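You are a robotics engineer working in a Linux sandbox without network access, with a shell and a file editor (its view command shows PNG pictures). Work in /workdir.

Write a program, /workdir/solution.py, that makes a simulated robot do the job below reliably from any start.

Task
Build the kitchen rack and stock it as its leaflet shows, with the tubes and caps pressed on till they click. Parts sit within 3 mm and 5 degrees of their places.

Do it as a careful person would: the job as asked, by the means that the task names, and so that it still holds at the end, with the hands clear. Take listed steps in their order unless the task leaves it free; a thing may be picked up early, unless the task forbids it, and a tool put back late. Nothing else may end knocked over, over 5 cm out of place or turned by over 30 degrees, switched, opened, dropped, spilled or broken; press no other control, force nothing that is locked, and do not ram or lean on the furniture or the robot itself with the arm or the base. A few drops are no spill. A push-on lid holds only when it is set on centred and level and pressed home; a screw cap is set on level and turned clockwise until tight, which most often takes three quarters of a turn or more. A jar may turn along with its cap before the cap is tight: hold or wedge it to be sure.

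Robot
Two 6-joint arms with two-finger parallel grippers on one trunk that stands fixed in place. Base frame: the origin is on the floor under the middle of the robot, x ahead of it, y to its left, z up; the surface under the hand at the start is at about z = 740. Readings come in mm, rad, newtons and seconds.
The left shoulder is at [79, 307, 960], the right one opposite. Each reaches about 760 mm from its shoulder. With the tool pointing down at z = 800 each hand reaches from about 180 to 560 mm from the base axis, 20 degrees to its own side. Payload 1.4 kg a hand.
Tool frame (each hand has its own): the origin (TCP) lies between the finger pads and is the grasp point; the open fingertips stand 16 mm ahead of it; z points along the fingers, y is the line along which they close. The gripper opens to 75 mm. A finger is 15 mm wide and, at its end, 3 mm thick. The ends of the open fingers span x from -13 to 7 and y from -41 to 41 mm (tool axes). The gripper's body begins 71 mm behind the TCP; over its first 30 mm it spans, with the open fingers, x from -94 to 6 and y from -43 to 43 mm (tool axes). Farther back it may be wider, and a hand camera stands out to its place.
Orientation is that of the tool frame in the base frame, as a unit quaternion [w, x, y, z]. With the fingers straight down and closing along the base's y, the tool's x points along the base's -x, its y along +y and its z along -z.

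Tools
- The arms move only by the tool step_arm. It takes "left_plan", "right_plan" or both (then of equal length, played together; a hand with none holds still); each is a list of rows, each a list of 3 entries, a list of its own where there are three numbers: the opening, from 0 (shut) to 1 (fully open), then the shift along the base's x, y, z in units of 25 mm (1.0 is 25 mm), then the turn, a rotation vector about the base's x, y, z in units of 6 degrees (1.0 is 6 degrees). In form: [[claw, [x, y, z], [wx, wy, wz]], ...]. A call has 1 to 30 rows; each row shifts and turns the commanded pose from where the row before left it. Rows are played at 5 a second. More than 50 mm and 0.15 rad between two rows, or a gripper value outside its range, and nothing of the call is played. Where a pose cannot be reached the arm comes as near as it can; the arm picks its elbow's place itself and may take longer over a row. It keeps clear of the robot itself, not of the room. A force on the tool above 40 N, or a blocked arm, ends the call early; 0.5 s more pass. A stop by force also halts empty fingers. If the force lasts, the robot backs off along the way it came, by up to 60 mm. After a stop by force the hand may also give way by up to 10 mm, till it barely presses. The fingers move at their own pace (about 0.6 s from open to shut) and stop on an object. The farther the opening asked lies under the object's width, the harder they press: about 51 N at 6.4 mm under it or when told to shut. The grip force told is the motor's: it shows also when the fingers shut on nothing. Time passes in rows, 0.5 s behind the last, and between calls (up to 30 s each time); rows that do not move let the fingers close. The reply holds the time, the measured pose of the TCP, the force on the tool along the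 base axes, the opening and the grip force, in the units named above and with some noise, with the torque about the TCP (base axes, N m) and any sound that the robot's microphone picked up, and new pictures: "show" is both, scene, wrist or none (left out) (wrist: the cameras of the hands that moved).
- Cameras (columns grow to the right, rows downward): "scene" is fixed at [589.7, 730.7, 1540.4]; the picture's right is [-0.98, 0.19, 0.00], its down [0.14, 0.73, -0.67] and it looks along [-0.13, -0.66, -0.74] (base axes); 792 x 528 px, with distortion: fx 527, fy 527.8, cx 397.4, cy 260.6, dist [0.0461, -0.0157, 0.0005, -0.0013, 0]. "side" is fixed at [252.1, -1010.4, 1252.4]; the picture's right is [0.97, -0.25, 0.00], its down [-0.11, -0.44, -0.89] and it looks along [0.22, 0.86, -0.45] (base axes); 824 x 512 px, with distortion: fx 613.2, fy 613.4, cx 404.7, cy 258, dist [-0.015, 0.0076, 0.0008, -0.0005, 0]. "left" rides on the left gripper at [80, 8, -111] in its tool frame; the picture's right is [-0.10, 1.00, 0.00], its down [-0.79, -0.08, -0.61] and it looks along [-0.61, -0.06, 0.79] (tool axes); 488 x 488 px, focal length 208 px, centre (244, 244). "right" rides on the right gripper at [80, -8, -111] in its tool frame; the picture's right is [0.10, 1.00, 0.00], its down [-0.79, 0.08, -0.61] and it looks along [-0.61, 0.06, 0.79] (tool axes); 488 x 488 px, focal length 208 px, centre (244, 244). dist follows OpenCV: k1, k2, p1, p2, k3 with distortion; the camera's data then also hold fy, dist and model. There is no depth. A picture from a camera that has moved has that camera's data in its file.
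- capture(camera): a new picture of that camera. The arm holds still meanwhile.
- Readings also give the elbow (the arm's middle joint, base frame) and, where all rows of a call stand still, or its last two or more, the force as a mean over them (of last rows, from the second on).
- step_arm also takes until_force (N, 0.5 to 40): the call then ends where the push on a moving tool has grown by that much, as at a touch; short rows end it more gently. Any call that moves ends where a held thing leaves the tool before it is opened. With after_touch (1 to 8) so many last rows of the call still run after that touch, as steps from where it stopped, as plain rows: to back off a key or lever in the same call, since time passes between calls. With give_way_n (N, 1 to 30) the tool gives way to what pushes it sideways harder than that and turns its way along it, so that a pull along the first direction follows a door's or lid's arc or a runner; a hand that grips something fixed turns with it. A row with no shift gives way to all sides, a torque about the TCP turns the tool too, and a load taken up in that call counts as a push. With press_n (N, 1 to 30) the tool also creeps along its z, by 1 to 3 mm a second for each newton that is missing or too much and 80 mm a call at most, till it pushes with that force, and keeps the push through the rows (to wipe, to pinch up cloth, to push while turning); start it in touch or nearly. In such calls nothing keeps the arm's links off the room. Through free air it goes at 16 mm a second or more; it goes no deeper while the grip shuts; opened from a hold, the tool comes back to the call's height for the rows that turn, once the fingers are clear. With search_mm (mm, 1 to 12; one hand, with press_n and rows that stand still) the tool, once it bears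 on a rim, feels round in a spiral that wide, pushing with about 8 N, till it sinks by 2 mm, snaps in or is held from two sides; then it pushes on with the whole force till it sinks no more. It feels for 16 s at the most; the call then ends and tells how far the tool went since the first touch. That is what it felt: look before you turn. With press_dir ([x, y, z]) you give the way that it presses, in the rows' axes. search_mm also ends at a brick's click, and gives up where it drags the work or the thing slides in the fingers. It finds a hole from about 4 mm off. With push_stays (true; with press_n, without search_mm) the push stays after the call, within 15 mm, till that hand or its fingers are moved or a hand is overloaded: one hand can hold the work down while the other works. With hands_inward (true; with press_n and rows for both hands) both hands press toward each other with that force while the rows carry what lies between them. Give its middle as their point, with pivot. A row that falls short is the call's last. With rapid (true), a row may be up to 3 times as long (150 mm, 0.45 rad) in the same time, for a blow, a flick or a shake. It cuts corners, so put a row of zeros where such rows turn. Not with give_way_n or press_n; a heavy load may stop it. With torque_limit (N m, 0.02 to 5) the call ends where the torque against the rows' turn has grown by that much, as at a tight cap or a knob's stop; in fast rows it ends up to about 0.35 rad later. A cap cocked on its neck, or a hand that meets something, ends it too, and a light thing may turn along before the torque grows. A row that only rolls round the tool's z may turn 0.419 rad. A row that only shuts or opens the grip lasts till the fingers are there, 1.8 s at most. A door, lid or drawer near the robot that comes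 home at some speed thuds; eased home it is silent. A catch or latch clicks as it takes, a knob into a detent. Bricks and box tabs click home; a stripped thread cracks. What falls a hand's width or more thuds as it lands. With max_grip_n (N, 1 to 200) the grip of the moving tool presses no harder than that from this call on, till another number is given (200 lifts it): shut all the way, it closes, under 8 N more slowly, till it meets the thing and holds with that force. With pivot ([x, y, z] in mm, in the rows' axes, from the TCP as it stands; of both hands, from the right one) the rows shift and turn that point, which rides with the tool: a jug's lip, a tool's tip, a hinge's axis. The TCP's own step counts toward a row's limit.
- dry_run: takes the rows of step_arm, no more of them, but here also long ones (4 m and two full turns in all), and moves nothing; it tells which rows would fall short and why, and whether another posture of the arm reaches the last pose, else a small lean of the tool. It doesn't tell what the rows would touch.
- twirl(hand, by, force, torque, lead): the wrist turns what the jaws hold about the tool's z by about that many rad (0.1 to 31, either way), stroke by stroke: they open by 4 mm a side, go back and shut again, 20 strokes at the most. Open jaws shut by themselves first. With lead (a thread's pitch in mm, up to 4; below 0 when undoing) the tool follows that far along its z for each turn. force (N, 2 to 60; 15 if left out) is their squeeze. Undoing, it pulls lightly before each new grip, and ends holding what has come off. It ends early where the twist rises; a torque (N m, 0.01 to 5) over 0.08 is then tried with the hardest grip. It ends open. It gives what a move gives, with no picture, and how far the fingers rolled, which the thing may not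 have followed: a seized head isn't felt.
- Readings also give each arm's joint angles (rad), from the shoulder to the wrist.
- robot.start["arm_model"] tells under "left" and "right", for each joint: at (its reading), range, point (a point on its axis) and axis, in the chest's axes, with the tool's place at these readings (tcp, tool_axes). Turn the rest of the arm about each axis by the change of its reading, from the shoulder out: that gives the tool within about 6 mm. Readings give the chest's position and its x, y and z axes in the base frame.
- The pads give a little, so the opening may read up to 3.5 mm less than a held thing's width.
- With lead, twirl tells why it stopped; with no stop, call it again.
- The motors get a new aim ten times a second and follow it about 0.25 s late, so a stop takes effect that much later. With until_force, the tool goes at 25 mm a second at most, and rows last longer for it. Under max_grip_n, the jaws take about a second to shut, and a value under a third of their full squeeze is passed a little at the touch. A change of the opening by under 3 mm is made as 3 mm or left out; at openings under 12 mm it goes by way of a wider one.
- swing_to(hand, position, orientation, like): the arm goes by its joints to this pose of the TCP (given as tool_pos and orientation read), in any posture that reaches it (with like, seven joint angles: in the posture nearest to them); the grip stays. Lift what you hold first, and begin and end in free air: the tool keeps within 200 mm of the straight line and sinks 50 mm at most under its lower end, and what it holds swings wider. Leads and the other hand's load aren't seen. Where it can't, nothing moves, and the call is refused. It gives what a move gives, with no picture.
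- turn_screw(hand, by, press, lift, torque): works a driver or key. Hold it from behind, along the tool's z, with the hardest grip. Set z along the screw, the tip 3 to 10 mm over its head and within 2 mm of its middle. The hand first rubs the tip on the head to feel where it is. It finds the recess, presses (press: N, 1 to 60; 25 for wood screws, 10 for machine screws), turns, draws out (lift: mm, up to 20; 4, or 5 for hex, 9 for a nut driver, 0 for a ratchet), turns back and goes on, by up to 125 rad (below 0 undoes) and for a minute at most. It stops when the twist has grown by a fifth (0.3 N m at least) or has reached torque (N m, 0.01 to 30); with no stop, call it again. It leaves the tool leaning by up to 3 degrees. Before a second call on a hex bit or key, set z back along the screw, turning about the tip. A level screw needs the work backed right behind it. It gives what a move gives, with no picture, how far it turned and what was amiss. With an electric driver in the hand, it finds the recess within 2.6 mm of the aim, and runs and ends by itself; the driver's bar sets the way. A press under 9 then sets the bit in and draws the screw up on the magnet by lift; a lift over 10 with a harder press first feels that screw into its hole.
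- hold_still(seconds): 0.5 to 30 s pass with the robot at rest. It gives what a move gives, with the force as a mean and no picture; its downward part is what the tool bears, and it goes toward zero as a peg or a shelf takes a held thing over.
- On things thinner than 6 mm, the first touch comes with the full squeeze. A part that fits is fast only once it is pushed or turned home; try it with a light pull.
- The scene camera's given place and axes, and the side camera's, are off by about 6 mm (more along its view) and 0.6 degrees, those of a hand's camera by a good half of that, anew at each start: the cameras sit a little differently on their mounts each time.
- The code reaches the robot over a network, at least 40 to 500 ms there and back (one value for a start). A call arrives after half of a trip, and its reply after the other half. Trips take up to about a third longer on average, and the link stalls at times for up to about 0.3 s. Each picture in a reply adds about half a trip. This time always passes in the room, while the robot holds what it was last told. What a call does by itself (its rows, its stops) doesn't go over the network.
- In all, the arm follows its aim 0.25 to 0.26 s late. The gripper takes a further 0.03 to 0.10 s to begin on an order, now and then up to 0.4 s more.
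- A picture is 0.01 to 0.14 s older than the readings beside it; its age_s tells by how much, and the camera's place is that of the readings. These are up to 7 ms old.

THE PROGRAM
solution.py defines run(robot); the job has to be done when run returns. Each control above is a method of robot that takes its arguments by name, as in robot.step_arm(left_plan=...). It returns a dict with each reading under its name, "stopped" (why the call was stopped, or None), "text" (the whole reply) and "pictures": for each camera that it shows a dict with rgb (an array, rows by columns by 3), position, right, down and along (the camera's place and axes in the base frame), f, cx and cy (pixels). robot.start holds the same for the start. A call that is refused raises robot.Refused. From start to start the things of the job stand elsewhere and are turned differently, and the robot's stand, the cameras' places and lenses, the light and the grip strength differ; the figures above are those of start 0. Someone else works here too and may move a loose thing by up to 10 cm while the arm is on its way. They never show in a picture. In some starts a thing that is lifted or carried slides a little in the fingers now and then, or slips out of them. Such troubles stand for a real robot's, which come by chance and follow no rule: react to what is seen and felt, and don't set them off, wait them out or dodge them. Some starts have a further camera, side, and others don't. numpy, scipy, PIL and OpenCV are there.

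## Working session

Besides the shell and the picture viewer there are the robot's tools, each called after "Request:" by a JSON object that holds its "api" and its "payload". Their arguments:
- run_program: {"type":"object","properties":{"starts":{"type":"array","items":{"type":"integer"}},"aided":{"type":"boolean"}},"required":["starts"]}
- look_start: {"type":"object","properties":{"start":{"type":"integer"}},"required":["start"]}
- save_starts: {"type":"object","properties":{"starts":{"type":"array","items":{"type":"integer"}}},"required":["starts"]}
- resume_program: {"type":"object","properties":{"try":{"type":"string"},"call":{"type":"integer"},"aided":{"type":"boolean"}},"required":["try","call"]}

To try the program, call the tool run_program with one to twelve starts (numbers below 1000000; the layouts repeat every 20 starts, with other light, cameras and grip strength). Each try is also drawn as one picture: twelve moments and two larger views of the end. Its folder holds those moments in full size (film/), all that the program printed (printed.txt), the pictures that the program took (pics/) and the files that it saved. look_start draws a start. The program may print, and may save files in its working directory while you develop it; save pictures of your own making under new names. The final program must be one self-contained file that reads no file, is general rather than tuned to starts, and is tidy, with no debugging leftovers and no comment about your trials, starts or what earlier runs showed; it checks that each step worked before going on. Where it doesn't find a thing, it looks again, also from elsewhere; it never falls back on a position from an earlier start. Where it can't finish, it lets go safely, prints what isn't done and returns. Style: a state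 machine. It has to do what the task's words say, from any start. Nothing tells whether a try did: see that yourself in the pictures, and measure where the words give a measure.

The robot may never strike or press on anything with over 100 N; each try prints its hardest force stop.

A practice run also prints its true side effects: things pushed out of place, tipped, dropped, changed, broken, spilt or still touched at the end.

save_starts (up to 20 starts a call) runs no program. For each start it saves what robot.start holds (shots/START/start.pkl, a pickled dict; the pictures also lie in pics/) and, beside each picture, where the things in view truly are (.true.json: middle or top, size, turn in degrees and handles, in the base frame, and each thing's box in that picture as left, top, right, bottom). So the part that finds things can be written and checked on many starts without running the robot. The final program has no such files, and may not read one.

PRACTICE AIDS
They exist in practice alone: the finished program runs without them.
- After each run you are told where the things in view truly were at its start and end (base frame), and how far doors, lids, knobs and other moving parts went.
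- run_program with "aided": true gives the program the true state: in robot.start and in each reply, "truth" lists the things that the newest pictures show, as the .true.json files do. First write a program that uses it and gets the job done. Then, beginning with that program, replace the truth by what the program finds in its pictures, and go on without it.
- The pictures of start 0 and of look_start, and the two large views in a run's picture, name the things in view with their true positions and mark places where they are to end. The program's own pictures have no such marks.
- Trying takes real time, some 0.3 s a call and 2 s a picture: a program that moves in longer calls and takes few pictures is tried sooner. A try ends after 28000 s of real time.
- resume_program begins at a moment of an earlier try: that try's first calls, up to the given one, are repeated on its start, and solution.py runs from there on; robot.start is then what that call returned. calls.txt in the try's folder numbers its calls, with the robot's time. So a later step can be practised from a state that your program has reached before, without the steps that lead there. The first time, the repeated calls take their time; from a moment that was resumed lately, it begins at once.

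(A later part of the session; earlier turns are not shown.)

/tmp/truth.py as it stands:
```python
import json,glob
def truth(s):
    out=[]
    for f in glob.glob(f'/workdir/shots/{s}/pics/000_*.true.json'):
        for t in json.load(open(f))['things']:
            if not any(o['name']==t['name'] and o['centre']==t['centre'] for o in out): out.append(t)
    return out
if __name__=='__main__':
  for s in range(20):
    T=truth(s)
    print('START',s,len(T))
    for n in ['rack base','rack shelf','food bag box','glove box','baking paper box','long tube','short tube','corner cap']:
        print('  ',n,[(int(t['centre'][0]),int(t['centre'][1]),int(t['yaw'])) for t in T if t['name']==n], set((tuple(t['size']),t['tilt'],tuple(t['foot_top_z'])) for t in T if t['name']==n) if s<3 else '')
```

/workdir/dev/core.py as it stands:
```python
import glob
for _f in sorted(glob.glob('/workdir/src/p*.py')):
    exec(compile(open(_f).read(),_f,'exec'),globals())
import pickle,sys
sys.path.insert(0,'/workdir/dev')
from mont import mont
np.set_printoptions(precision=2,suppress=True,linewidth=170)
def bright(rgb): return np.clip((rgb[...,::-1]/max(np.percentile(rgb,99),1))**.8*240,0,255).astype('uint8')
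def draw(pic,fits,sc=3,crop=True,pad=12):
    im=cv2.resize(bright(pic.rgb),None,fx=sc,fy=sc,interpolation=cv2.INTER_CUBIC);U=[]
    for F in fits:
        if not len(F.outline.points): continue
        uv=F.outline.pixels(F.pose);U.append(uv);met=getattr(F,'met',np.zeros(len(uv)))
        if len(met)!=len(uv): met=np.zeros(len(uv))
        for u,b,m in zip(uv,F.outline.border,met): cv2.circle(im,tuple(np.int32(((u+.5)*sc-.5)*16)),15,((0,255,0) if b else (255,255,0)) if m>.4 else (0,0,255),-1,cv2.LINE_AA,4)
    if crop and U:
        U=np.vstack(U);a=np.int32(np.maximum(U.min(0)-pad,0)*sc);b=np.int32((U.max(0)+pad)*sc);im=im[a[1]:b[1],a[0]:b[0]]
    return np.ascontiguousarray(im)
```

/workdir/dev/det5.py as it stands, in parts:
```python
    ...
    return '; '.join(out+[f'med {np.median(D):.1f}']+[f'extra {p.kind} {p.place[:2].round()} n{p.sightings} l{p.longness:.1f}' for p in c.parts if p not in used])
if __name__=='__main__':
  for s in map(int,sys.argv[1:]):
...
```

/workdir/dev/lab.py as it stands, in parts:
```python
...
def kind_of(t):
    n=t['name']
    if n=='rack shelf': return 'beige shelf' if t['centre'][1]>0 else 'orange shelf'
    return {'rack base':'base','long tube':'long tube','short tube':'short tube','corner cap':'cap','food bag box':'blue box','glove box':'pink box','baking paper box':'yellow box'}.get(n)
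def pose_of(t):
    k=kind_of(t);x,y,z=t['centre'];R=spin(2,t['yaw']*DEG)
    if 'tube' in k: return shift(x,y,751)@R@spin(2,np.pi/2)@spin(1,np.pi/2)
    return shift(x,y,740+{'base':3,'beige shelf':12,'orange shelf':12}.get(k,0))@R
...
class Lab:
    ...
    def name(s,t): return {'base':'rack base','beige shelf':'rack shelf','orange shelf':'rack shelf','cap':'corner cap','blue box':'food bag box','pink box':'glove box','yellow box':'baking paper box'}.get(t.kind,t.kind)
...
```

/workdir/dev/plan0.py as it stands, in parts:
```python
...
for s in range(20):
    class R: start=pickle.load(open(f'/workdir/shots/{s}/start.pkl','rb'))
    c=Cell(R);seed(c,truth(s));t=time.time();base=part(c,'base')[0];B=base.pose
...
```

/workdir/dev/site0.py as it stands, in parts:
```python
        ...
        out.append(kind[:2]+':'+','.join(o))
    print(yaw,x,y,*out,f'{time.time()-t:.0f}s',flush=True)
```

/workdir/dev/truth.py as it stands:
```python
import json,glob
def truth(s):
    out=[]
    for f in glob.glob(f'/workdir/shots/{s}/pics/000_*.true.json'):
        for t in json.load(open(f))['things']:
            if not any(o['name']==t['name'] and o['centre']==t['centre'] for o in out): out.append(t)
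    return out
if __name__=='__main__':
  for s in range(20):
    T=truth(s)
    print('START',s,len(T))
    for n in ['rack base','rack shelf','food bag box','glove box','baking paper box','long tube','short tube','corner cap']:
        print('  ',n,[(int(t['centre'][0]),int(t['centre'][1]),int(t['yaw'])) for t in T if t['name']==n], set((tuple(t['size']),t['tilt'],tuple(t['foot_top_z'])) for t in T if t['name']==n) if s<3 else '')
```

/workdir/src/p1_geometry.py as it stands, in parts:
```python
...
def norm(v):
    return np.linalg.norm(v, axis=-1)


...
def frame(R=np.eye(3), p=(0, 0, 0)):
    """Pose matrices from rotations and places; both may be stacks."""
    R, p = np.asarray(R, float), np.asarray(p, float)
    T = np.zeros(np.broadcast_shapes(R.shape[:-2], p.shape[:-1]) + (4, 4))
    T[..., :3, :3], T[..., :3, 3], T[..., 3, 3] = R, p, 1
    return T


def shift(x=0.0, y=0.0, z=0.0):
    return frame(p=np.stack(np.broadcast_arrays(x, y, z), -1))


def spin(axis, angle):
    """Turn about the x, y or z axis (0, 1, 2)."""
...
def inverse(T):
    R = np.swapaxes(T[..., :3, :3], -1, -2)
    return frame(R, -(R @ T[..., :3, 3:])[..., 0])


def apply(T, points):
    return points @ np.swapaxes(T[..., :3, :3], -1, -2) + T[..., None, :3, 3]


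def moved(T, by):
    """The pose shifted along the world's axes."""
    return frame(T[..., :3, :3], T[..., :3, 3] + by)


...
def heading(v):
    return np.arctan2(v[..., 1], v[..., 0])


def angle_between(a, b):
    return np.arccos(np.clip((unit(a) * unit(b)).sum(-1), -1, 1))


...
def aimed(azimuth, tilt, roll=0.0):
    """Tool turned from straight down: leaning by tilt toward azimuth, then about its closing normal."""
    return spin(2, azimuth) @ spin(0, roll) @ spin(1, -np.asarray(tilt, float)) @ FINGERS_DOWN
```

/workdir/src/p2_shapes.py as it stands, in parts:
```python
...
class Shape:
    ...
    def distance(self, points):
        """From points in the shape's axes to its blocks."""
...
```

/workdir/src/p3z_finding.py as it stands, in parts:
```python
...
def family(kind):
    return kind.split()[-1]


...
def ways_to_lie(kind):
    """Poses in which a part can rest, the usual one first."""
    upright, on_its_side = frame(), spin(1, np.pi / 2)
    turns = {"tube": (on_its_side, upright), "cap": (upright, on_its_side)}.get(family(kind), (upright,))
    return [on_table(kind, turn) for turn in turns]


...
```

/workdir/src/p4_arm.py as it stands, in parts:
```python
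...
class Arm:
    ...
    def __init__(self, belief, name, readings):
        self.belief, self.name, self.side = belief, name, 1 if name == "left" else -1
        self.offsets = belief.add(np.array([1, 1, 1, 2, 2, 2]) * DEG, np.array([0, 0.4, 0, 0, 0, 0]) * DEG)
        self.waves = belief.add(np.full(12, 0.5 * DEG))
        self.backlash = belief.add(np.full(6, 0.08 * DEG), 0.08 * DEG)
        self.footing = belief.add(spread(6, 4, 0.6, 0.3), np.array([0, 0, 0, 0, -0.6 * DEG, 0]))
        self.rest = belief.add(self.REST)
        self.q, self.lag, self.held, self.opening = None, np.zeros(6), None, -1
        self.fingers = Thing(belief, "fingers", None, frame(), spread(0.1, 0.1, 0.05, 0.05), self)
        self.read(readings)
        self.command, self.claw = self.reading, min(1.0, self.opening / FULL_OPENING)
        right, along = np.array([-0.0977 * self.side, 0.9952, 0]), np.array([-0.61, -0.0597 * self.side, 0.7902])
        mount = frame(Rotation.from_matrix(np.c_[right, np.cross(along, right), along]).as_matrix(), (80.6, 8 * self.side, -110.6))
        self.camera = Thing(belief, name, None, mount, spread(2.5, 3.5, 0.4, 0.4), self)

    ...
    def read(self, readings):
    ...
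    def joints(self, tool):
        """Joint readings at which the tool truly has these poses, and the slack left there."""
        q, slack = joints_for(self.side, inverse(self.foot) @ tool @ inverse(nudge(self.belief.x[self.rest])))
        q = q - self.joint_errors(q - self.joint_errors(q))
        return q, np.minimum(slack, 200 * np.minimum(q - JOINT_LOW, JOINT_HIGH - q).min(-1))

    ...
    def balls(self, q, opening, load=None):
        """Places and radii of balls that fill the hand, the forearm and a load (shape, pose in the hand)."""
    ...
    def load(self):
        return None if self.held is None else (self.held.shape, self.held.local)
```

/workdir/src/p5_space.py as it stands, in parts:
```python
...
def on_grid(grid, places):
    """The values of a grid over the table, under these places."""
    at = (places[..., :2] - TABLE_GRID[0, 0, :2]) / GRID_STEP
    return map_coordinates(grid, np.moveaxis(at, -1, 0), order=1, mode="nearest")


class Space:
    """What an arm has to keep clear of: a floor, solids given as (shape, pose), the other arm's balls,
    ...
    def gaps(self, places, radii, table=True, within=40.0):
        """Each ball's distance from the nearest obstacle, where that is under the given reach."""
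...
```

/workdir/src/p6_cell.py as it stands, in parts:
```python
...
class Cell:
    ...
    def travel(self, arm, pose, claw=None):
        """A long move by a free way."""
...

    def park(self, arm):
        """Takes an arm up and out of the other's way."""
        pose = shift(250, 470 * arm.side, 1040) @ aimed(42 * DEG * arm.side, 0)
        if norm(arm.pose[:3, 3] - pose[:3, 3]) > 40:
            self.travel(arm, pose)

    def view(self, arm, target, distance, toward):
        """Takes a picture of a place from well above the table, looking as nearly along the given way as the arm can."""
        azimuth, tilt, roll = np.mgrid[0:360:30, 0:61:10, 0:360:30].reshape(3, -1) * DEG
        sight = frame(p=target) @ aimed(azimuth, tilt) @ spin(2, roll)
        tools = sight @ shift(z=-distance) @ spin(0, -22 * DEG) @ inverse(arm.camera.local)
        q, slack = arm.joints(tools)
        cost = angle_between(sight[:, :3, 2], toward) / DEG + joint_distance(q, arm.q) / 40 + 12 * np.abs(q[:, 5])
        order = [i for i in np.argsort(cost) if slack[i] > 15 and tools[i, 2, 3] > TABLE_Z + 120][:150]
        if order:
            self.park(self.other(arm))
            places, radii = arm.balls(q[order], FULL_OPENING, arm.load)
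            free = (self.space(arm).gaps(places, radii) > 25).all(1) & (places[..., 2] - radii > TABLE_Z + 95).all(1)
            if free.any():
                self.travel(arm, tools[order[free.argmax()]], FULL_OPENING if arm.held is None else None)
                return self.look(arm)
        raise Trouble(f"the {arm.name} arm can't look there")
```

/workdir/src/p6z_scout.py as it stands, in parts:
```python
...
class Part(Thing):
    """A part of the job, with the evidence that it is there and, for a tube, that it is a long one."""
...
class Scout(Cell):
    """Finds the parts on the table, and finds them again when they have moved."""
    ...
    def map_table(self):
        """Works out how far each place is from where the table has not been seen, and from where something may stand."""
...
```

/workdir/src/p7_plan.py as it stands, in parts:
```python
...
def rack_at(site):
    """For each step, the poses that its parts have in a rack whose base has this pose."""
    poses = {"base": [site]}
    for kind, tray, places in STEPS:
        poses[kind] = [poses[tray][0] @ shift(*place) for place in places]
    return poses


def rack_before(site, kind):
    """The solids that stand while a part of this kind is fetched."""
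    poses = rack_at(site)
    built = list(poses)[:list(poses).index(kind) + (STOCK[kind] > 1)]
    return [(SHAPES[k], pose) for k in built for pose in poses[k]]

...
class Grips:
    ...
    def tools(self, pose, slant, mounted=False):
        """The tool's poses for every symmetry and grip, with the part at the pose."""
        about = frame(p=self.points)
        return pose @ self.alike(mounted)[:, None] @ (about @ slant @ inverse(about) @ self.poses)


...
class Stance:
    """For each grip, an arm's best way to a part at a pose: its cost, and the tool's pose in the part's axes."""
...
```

```bash
cd /workdir; cat > src/p7z_planner.py <<'E'
# ---------------------------------------------------------------- deciding what to move where

Move = collections.namedtuple("Move", "cost part arm grip hold opening goal tray place")
Tow = collections.namedtuple("Tow", "cost box arm hook way swept")
FINGERTIP_POINT = np.array([1, 0, FINGERTIP])
BOX_FRICTION_RADIUS = 94.0


def shoulder(arm):
    return np.array([60, 300 * arm.side, TABLE_Z])


def clearance(space, shape, poses, within=40.0):
    """How far a solid is from all else, at each of these poses."""
    return space.gaps(apply(poses, shape.balls[:, :3]), shape.balls[:, 3], table=False, within=within).min(-1)


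def dragged(pose, point, step, count):
    """The poses of a box that is drawn along by one of its points."""
    poses, c2 = [], BOX_FRICTION_RADIUS ** 2
    for _ in range(count):
        p = (pose[:3, :3] @ point) * (1, 1, 0)
        v = (c2 * step + p * (p @ step)) / (c2 + p @ p)
        pose = frame(p=pose[:3, 3] + v) @ spin(2, np.cross(p, v)[2] / c2) @ frame(pose[:3, :3])
        poses.append(pose)
    return np.array(poses)


class Planner:
    """Works out the next move from where the parts are."""

    def __init__(self, cell):
        self.cell, self.site, self.failures = cell, None, collections.Counter()
        self.slot_stances, self.checked = {}, {}

    def part(self, kind):
        return next(p for p in self.cell.parts if p.kind == kind)

    @property
    def stock(self):
        """The parts that are yet to go on the rack."""
        return [p for p in self.cell.loose if p.kind != "base" and p.sure]

    def open_places(self, kind, tray, places):
        taken = [p.local[:3, 3] for p in self.cell.parts if p.kind == kind and p.parent is not None]
        return [place for place in places if all(norm(place - t) > 30 for t in taken)]

    def next_step(self):
        return next((step for step in STEPS if self.open_places(*step)), None)

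    def pickings(self, part, space=None, pose=None):
        space = space or self.cell.space(without=[part])
        return [Stance(arm, part.kind, part.pose if pose is None else pose, space, True) for arm in self.cell.arms]

    def join(self, part, picking, placing, tray=None, place=None):
        """The best move that takes a part and sets it down in one grip; what has failed before costs more."""
        grips = GRIPS[part.kind]
        cost = picking.cost + placing.cost + grips.costs + [3 * self.failures[part, picking.arm, g] for g in range(len(grips.costs))]
        g = cost.argmin()
        return Move(cost[g] + self.failures[part, picking.arm] + self.cell.idle(picking.arm), part, picking.arm, g,
                    picking.local[g], picking.opening[g], placing.pose, tray, place)

    def choose_site(self):
        """A place that both arms reach well, with few parts on it and room behind it."""
        base = self.part("base")
        x, y, turn = np.meshgrid(np.arange(340, 481, 10), np.arange(-140, 141, 10), (-10, 0, 10, 80, 90, 100))
        sites = (shift(x, y) @ spin(2, turn * DEG) @ ways_to_lie("base")[0]).reshape(-1, 4, 4)
        back = apply(sites, PEGS)[..., 0].max(1) + 18
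        sideways = np.abs(sites[:, 1, 3])
        cost = np.maximum(back - 470, 0) / 25 + np.maximum(sideways + 0.8 * back - 480, 0) / 20 + sideways / 150
        for part in self.stock:
            gap = (base.shape.distance(apply(inverse(sites) @ part.pose, part.shape.balls[:, :3])) - part.shape.balls[:, 3]).min(1)
            cost += np.interp(gap, (18, 22, 70), (2, 0.9, 0)) * (1 + 3 * (family(part.kind) == "shelf"))
        self.settle_on(sites[cost.argmin()])

    def settle_on(self, site):
        """Notes how the arms can reach each place in a rack that stands there."""
        self.site, self.checked = site, {}
        for kind, poses in rack_at(site).items():
            others = [[s for s in rack_before(site, kind) if norm(s[1][:3, 3] - pose[:3, 3]) > 1] for pose in poses]
            self.slot_stances[kind] = [[Stance(arm, kind, pose, Space(solids + [(ROBOT_STAND, frame())]), False, STOCK[kind] > 1)
                                        for arm in self.cell.arms] for pose, solids in zip(poses, others)]

    def fetching_cost(self, part, pose):
        """How hard it will be to bring a part from this pose to its worst place, with the rack as high as it is by then."""
        order = [step[0] for step in STEPS]
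        gone = [p for p in self.cell.parts if p is part or p not in self.stock or order.index(p.kind) <= order.index(part.kind)]
        pickings = self.pickings(part, self.cell.space(without=gone, more=rack_before(self.site, part.kind)), pose)
        return max(min((a.cost + b.cost + GRIPS[part.kind].costs).min() for a, b in zip(pickings, placings))
                   for placings in self.slot_stances[part.kind])

    def awkward(self):
        """The parts that have to be brought closer or into the open before the rack grows."""
        for part in self.stock:
            if part not in self.checked or norm(self.checked[part][0] - part.place) > 8:
                self.checked[part] = part.place, self.fetching_cost(part, part.pose)
        return [p for p in self.stock if self.checked[p][1] > 14]

    def in_the_way(self, shape, poses, margin):
        """The loose parts that a solid at these poses would come close to."""
        return [p for p in self.stock if clearance(Space([(p.shape, p.pose)]), shape, poses).min() < margin]

    def put_aside(self, part, keep_free=()):
        """A move to a free spot from which the part can later be fetched; None if there is none."""
        cell, shape = self.cell, part.shape
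        pickings = [p for p in self.pickings(part) if np.isfinite(p.cost).any()]
        space = cell.space(without=[part], more=[(SHAPES["base"], self.site), *keep_free])
        spots, options = TABLE_GRID[8:60:3, ::3].reshape(-1, 3), []
        spots = spots[on_grid(cell.to_edge, spots) > shape.radius + 35]
        for picking in pickings:
            away = spots - shoulder(picking.arm)
            near = (norm(away) > 250) & (norm(away) < 560) & (np.abs(heading(away)) < 65 * DEG)
            for turn in (0,) if part.kind == "cap" else (0, 35 * DEG, -35 * DEG, 90 * DEG):
                poses = frame(p=spots[near] * (1, 1, 0)) @ spin(2, heading(away[near]) + turn) @ ways_to_lie(part.kind)[0]
                room = clearance(space, shape, poses, 80)
                from_rack = clearance(Space([(SHAPES["base"], self.site)]), shape, poses, 130)
                cost = ((80 - room) / 10 + (130 - from_rack) / 20 + np.maximum(norm(away[near]) - 430, 0) / 40 + 2 * abs(turn)
                        + norm(poses[:, :3, 3] - part.place) / 200 + picking.cost.min() + cell.idle(picking.arm))
                options += [(c, picking, pose) for c, r, pose in zip(cost, room, poses) if r > 18]
        tried, moves = [], []
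        for cost, picking, pose in sorted(options, key=lambda option: option[0]):
            if len(tried) < 40 and len(moves) < 4 and all(norm((pose - t)[:3].ravel() * (50, 50, 50, 1) * 1 if False else (pose - t)[:3, 3]) + 60 * norm((pose - t)[:3, 0]) > 45 for t in tried):
                tried.append(pose)
                move = self.join(part, picking, Stance(picking.arm, part.kind, pose, cell.space(without=[part]), False))
                if np.isfinite(move.cost) and (later := self.fetching_cost(part, pose)) < 10:
                    moves.append(move._replace(cost=move.cost + cost + later))
        return min(moves, key=lambda move: move.cost, default=None)

    def set_base(self):
        base = self.part("base")
        space = self.cell.space(without=[base])
        return min((self.join(base, picking, Stance(picking.arm, "base", self.site, space, False)) for picking in self.pickings(base)),
                   key=lambda move: move.cost)

    def mount(self):
        """The best move for the leaflet's next step, far places first."""
        kind, tray, places = self.next_step()
        tray, moves = self.part(tray), []
        parts = [p for p in self.stock if p.kind == kind]
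        pickings = [self.pickings(p) for p in parts]
        for place in self.open_places(kind, tray, places):
            goal = tray.pose @ shift(*place)
            for i, arm in enumerate(self.cell.arms):
                placing = Stance(arm, kind, goal, self.cell.space(without=parts[:len(parts) == 1]), False, STOCK[kind] > 1)
                moves += [self.join(p, picking[i], placing, tray, place) for p, picking in zip(parts, pickings)]
        return min(moves, key=lambda move: move.cost - move.goal[0, 3] / 100 + 2 * self.failures[kind, tuple(move.place)])

    def tow(self, box):
        """A way to hook a box by its far edge and draw it to where it can be gripped; None if there is none."""
        cell, tows = self.cell, []
        fixed = Space([(p.shape, p.pose) for p in cell.parts if p not in self.stock])
        out = np.sign(box.pose[0, 1])
        for arm, along in itertools.product(cell.arms, (-78, -60, -40, -20, 0, 20, 40, 60, 78)):
            edge = np.array([along, out * BOX_WIDTH / 2, box.shape.high[2]])
            at = apply(box.pose, edge[None])[0]
            azimuth = heading(at - shoulder(arm))
            tilt, roll = np.meshgrid((50, 54, 58, 62, 66, 70), (-90, 90))
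            turns = (aimed(azimuth, tilt * DEG) @ spin(2, roll * DEG)).reshape(-1, 4, 4)
            past = spin(2, azimuth)[:3, 0] * 9 - Z * (1 + 9 / np.tan(tilt.ravel() * DEG))[:, None]
            hooks = frame(p=at + past) @ turns @ shift(*-FINGERTIP_POINT)
            q, slack = arm.joints(hooks)
            room = Space([(p.shape, p.pose) for p in cell.parts if p is not box]).gaps(*arm.balls(q, 0)).min(1)
            effort = np.where((slack > 2) & (room > 8), (tilt.ravel() - 50) / 4 + np.maximum(20 - slack, 0) / 4 + np.maximum(25 - room, 0) / 5, np.inf)
            if np.isinf(effort.min()):
                continue
            hook = hooks[effort.argmin()]
            for aside in (-30, -15, 0, 15, 30):
                step = -10 * spin(2, azimuth + aside * DEG)[:3, 0]
                slant = angle_between(step, -out * box.pose[:3, 1])
                poses = dragged(box.pose, edge, step, 26)
                hand = arm.balls(arm.joints(moved(hook[None], step * np.arange(1, 27)[:, None]))[0], 0)
                free = np.logical_and.accumulate((clearance(fixed, box.shape, poses) > 12) & (fixed.gaps(*hand).min(1) > 8))
                reach = np.max([a.joints(poses[:, None, None] @ GRIPS[box.kind].tools(frame(), frame()))[1] for a in cell.arms], (0, 2, 3))
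                good = np.flatnonzero(free & (reach > 35))
                if slant < 40 * DEG and len(good):
                    swept = poses[:good[0] + 1]
                    cost = effort.min() + len(swept) / 3 + abs(along) / 40 + (slant / DEG / 20) ** 2 + abs(aside) / 20
                    tows.append(Tow(cost + 4 * len(set(self.in_the_way(box.shape, swept, 14)) - {box}) + self.failures[box, arm, along],
                                    box, arm, inverse(box.pose) @ hook, step * len(swept), swept))
        return min(tows, key=lambda tow: tow.cost, default=None)
E
python - <<'E'
p='/workdir/src/p7z_planner.py';s=open(p).read()
s=s.replace("""            if len(tried) < 40 and len(moves) < 4 and all(norm((pose - t)[:3].ravel() * (50, 50, 50, 1) * 1 if False else (pose - t)[:3, 3]) + 60 * norm((pose - t)[:3, 0]) > 45 for t in tried):
""","""            if len(tried) < 40 and len(moves) < 4 and all(norm((pose - t)[:3] * (40, 40, 40, 1)).sum() > 45 for t in tried):
""");open(p,'w').write(s)
p='/workdir/src/p6_cell.py';s=open(p).read()
old=s[s.index('    def park('):s.index('    def view(')]
new='''    def idle(self, arm):
        """Whether the arm is parked."""
        return norm(arm.pose[:3, 3] - arm.berth[:3, 3]) < 40

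    def park(self, arm):
        """Takes an arm up and out of the other's way."""
        if not self.idle(arm):
            self.travel(arm, arm.berth)

'''
s=s.replace(old,new);open(p,'w').write(s)
p='/workdir/src/p4_arm.py';s=open(p).read()
s=s.replace('''        self.q, self.lag,''','''        self.berth = shift(250, 470 * self.side, 1040) @ aimed(42 * DEG * self.side, 0)
        self.q, self.lag,''');open(p,'w').write(s)
E
cat > dev/sim0.py <<'E'
from lab import *
def world(s):
    class R: start=pickle.load(open(f'/workdir/shots/{s}/start.pkl','rb'))
    c=Scout(R);T=truth(s)
    def add(k,P): p=Part(c.belief,k,P);p.sightings=3;p.longness=1;c.parts.append(p)
    for t in T:
        if kind_of(t): add(kind_of(t),pose_of(t))
    b=part(c,'base')[0].place;rng=np.random.default_rng(s)
    for k in ('short tube','cap'):
        while 1:
            P=shift(rng.uniform(270,560),b[1]+rng.uniform(-420,0 if k!='cap' else 200))@spin(2,rng.uniform(0,3.14))@ways_to_lie(k)[0]
            if clearance(c.space(),SHAPES[k],P)>20: add(k,P);break
    G=TABLE_GRID;c.bare=1.*((G[...,1]<b[1]+560)&(G[...,1]>-650)&(G[...,0]<b[0]+420)&~((G[...,0]>max(b[0]+200,part(c,'yellow box')[0].place[0]+45))&(abs(G[...,1]-b[1])<215)));c.map_table()
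    for a in c.arms: a.q=a.joints(a.berth)[0]
    return c
def plot(c,site=None,s=''):
    im=np.full((215,350,3),255,'uint8');px=lambda p:np.int32(np.c_[175-p[:,1]/4,(950-p[:,0])/4])
    for t in c.parts:
        H=cv2.convexHull(px(apply(t.pose,t.shape.corners)));cv2.fillConvexPoly(im,H,{'base':(60,160,60),'beige shelf':(170,200,210),'orange shelf':(40,130,240),'cap':(0,120,0),'blue box':(220,120,40),'pink box':(200,120,240),'yellow box':(0,210,230)}.get(t.kind,(90,90,90)))
    cv2.putText(im,str(s),(5,20),0,.6,(0,0,0));cv2.rectangle(im,(0,0),(349,214),(0,0,0));return im
if __name__=='__main__':
  for s in map(int,sys.argv[1:]):
    c=world(s);P=Planner(c);t=time.time();P.choose_site();out=[f'{s}: site {P.site[:2,3]} {heading(P.site[:3,0])/DEG:.0f}']
    def do(m,tag):
        if m is None or not np.isfinite(m.cost): out.append(tag+' FAIL');return False
        if m.tray is None: m.part.local=m.goal
        else: m.part.local=shift(*m.place);m.part.parent=m.tray
        out.append(f'{tag}{m.arm.name[0].upper()}{m.cost:.0f}');return True
    nm=lambda p:p.kind[:2]
    for p in P.in_the_way(SHAPES['base'],P.site[None],18): do(P.put_aside(p),'>'+nm(p))
    do(P.set_base(),'base')
    for p in sorted(P.awkward(),key=lambda p:p.shape.radius):
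        m=P.put_aside(p)
        if m is None and 'box' in p.kind:
            w=P.tow(p)
            if w is None: out.append('TOW FAIL');continue
            for o in P.in_the_way(p.shape,w.swept,14):
                if o is not p: do(P.put_aside(o,[(p.shape,x) for x in w.swept[::3]]),'>>'+nm(o))
            H=p.pose@w.hook;out.append(f'tow{w.arm.name[0].upper()} t{np.degrees(np.arccos(-H[2,2])):.0f} sl{w.arm.joints(H)[1]:.0f} o{w.hook[0,3]:.0f} l{norm(w.way):.0f}');p.local=w.swept[-1]
            if p not in P.awkward(): continue
            m=P.put_aside(p)
        do(m,f'+{nm(p)}({P.checked[p][1]:.0f})')
    cv2.imwrite(f'/tmp/sim{s:02d}.png',plot(c,s=s));out.append('|')
    while P.next_step():
        if not do(P.mount(),''): out.append(P.next_step()[0]);break
    print(*out,f'{time.time()-t:.0f}s',flush=True)
E
cd dev; export OMP_NUM_THREADS=1 OPENBLAS_NUM_THREADS=1; python sim0.py 0 1 2 3 4 5 6 7 8 9 >/tmp/a 2>&1 & python sim0.py 10 11 12 13 14 15 16 17 18 19 >/tmp/b 2>&1; wait; cat /tmp/a /tmp/b
```

```text
0: site [340.   0.] -10 >loL5 >caL6 baseR1 towR t50 sl27 o20 l70 | L1 L1 L1 L10 L1 L2 R1 R1 R1 R4 R2 R2 L3 R3 L3 R3 R4 10s
1: site [340. 120.] 0 >loR4 >shL4 baseL1 towL t50 sl46 o-22 l80 | R1 L2 L3 L6 L1 L2 R1 L1 L1 R1 R2 R1 L3 L3 L3 R3 L3 10s
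2: site [340.  30.] 10 >shR4 >caR6 baseL1 towL t50 sl26 o-22 l90 | L1 L1 L1 L1 L1 L6 R1 L1 R1 R5 R2 R3 R3 R3 L3 L3 L2 10s
3: site [340. -40.] 80 >shL4 >shR5 baseL1 towR t70 sl2 o80 l120 | L1 L2 L1 L5 L2 L2 L1 R1 R1 L4 R2 R1 R3 L3 L3 L3 R7 9s
4: site [340. -50.] -10 >shL5 >shR6 >caR6 baseR1 towR t50 sl55 o20 l80 | L1 L1 L1 R1 L1 L2 L1 R1 R1 R2 R2 R1 L3 R3 R3 R3 R2 10s
5: site [340.   0.] -10 >loR4 >shR4 >shR4 baseL1 +pi(inf)R7 towL t50 sl42 o-42 l70 | L1 L1 L1 R2 L1 L2 R1 R1 R1 R1 R2 R3 L3 R3 L3 R6 L4 10s
6: site [340.  60.] 10 >piR6 baseL1 towL t50 sl31 o-42 l70 | L1 L1 L1 L1 L1 L2 R1 R3 R1 R1 R2 R3 L3 L3 R3 L3 L4 10s
7: site [340.  50.] 0 >loR5 >shL5 baseL1 +sh(inf)R4 towL t50 sl39 o-41 l90 | L1 R1 L1 L7 L1 L1 L1 R1 R1 R4 R2 R1 L3 R3 R3 L3 L2 10s
8: site [340.  10.] 10 >caL5 >shR4 baseR1 +sh(inf)R6 towL t50 sl62 o1 l70 +ye(inf)R19 | L1 L1 L1 L2 L1 L6 R1 R1 R1 R5 R2 R2 R3 L3 L3 L3 R1 11s
9: site [340. -40.] 0 >piR5 >caR6 baseL1 towL t50 sl52 o22 l50 | L1 R1 L2 L1 L1 L2 R1 L1 R1 R3 R2 R2 R3 L3 L3 R3 L4 10s
10: site [ 340. -130.] -10 >piR5 baseR1 towL t50 sl47 o-22 l40 | L1 R1 L1 L1 L1 L2 R1 L1 R7 R8 R2 R2 R3 R3 L3 L3 L5 10s
11: site [340.  60.] 10 >loL4 >shR4 >caL6 baseL1 towR t50 sl111 o79 l20 towL t50 sl37 o-22 l70 | L1 L1 L1 L6 L1 L4 R1 R1 R1 R1 R2 R3 L3 L3 R3 L3 L4 11s
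12: site [340. -30.] -10 >loL4 baseL1 towL t50 sl23 o-62 l70 | L1 L1 L1 L3 L2 L5 L1 R1 R1 R1 R2 R5 L3 R3 R3 L3 L4 10s
13: site [340.  70.] 0 >loL4 baseL1 towL t50 sl38 o-21 l100 | L1 L1 L1 L3 L1 L2 R1 L1 R1 R8 R2 R3 R3 R3 L3 R5 L2 10s
14: site [ 340. -110.] -10 >piR5 baseR1 >>shR16 towR t50 sl23 o60 l80 | L1 R1 L1 L2 L1 L2 R1 R1 R1 R3 R2 R1 R3 R3 L3 L6 R5 10s
15: site [450. -60.] 90 >shR4 baseL1 +pi(inf)R6 towR t50 sl37 o20 l70 | L1 L1 R1 L2 L1 L2 R1 L2 R1 R4 R2 R3 R3 L3 R3 L3 R3 10s
16: site [340. -20.] 0 >shR4 >caR6 >caR6 baseL1 towL t50 sl20 o-42 l60 | L1 L3 L2 L11 L1 L1 R1 R1 R1 R1 R2 R2 L3 R3 R3 L3 L4 10s
17: site [340.  30.] 10 >caR6 baseL1 towL t50 sl32 o-22 l80 | L1 L1 L1 L1 L1 L1 R1 R1 R1 L5 R2 R2 R3 L3 L3 L3 L3 12s
18: site [340. -20.] 10 >loL5 >shR4 baseR1 towR t50 sl18 o40 l70 | L1 L1 L1 L2 L1 L2 R1 R1 R1 R3 R2 R1 R3 L3 R3 L3 R5 11s
19: site [340. 100.] 10 >loL5 >caR7 baseL1 towL t50 sl38 o-22 l90 | L1 L1 L1 L1 L1 L2 R1 R1 R1 L1 R2 R1 L3 L3 R3 L3 L2 9s
```

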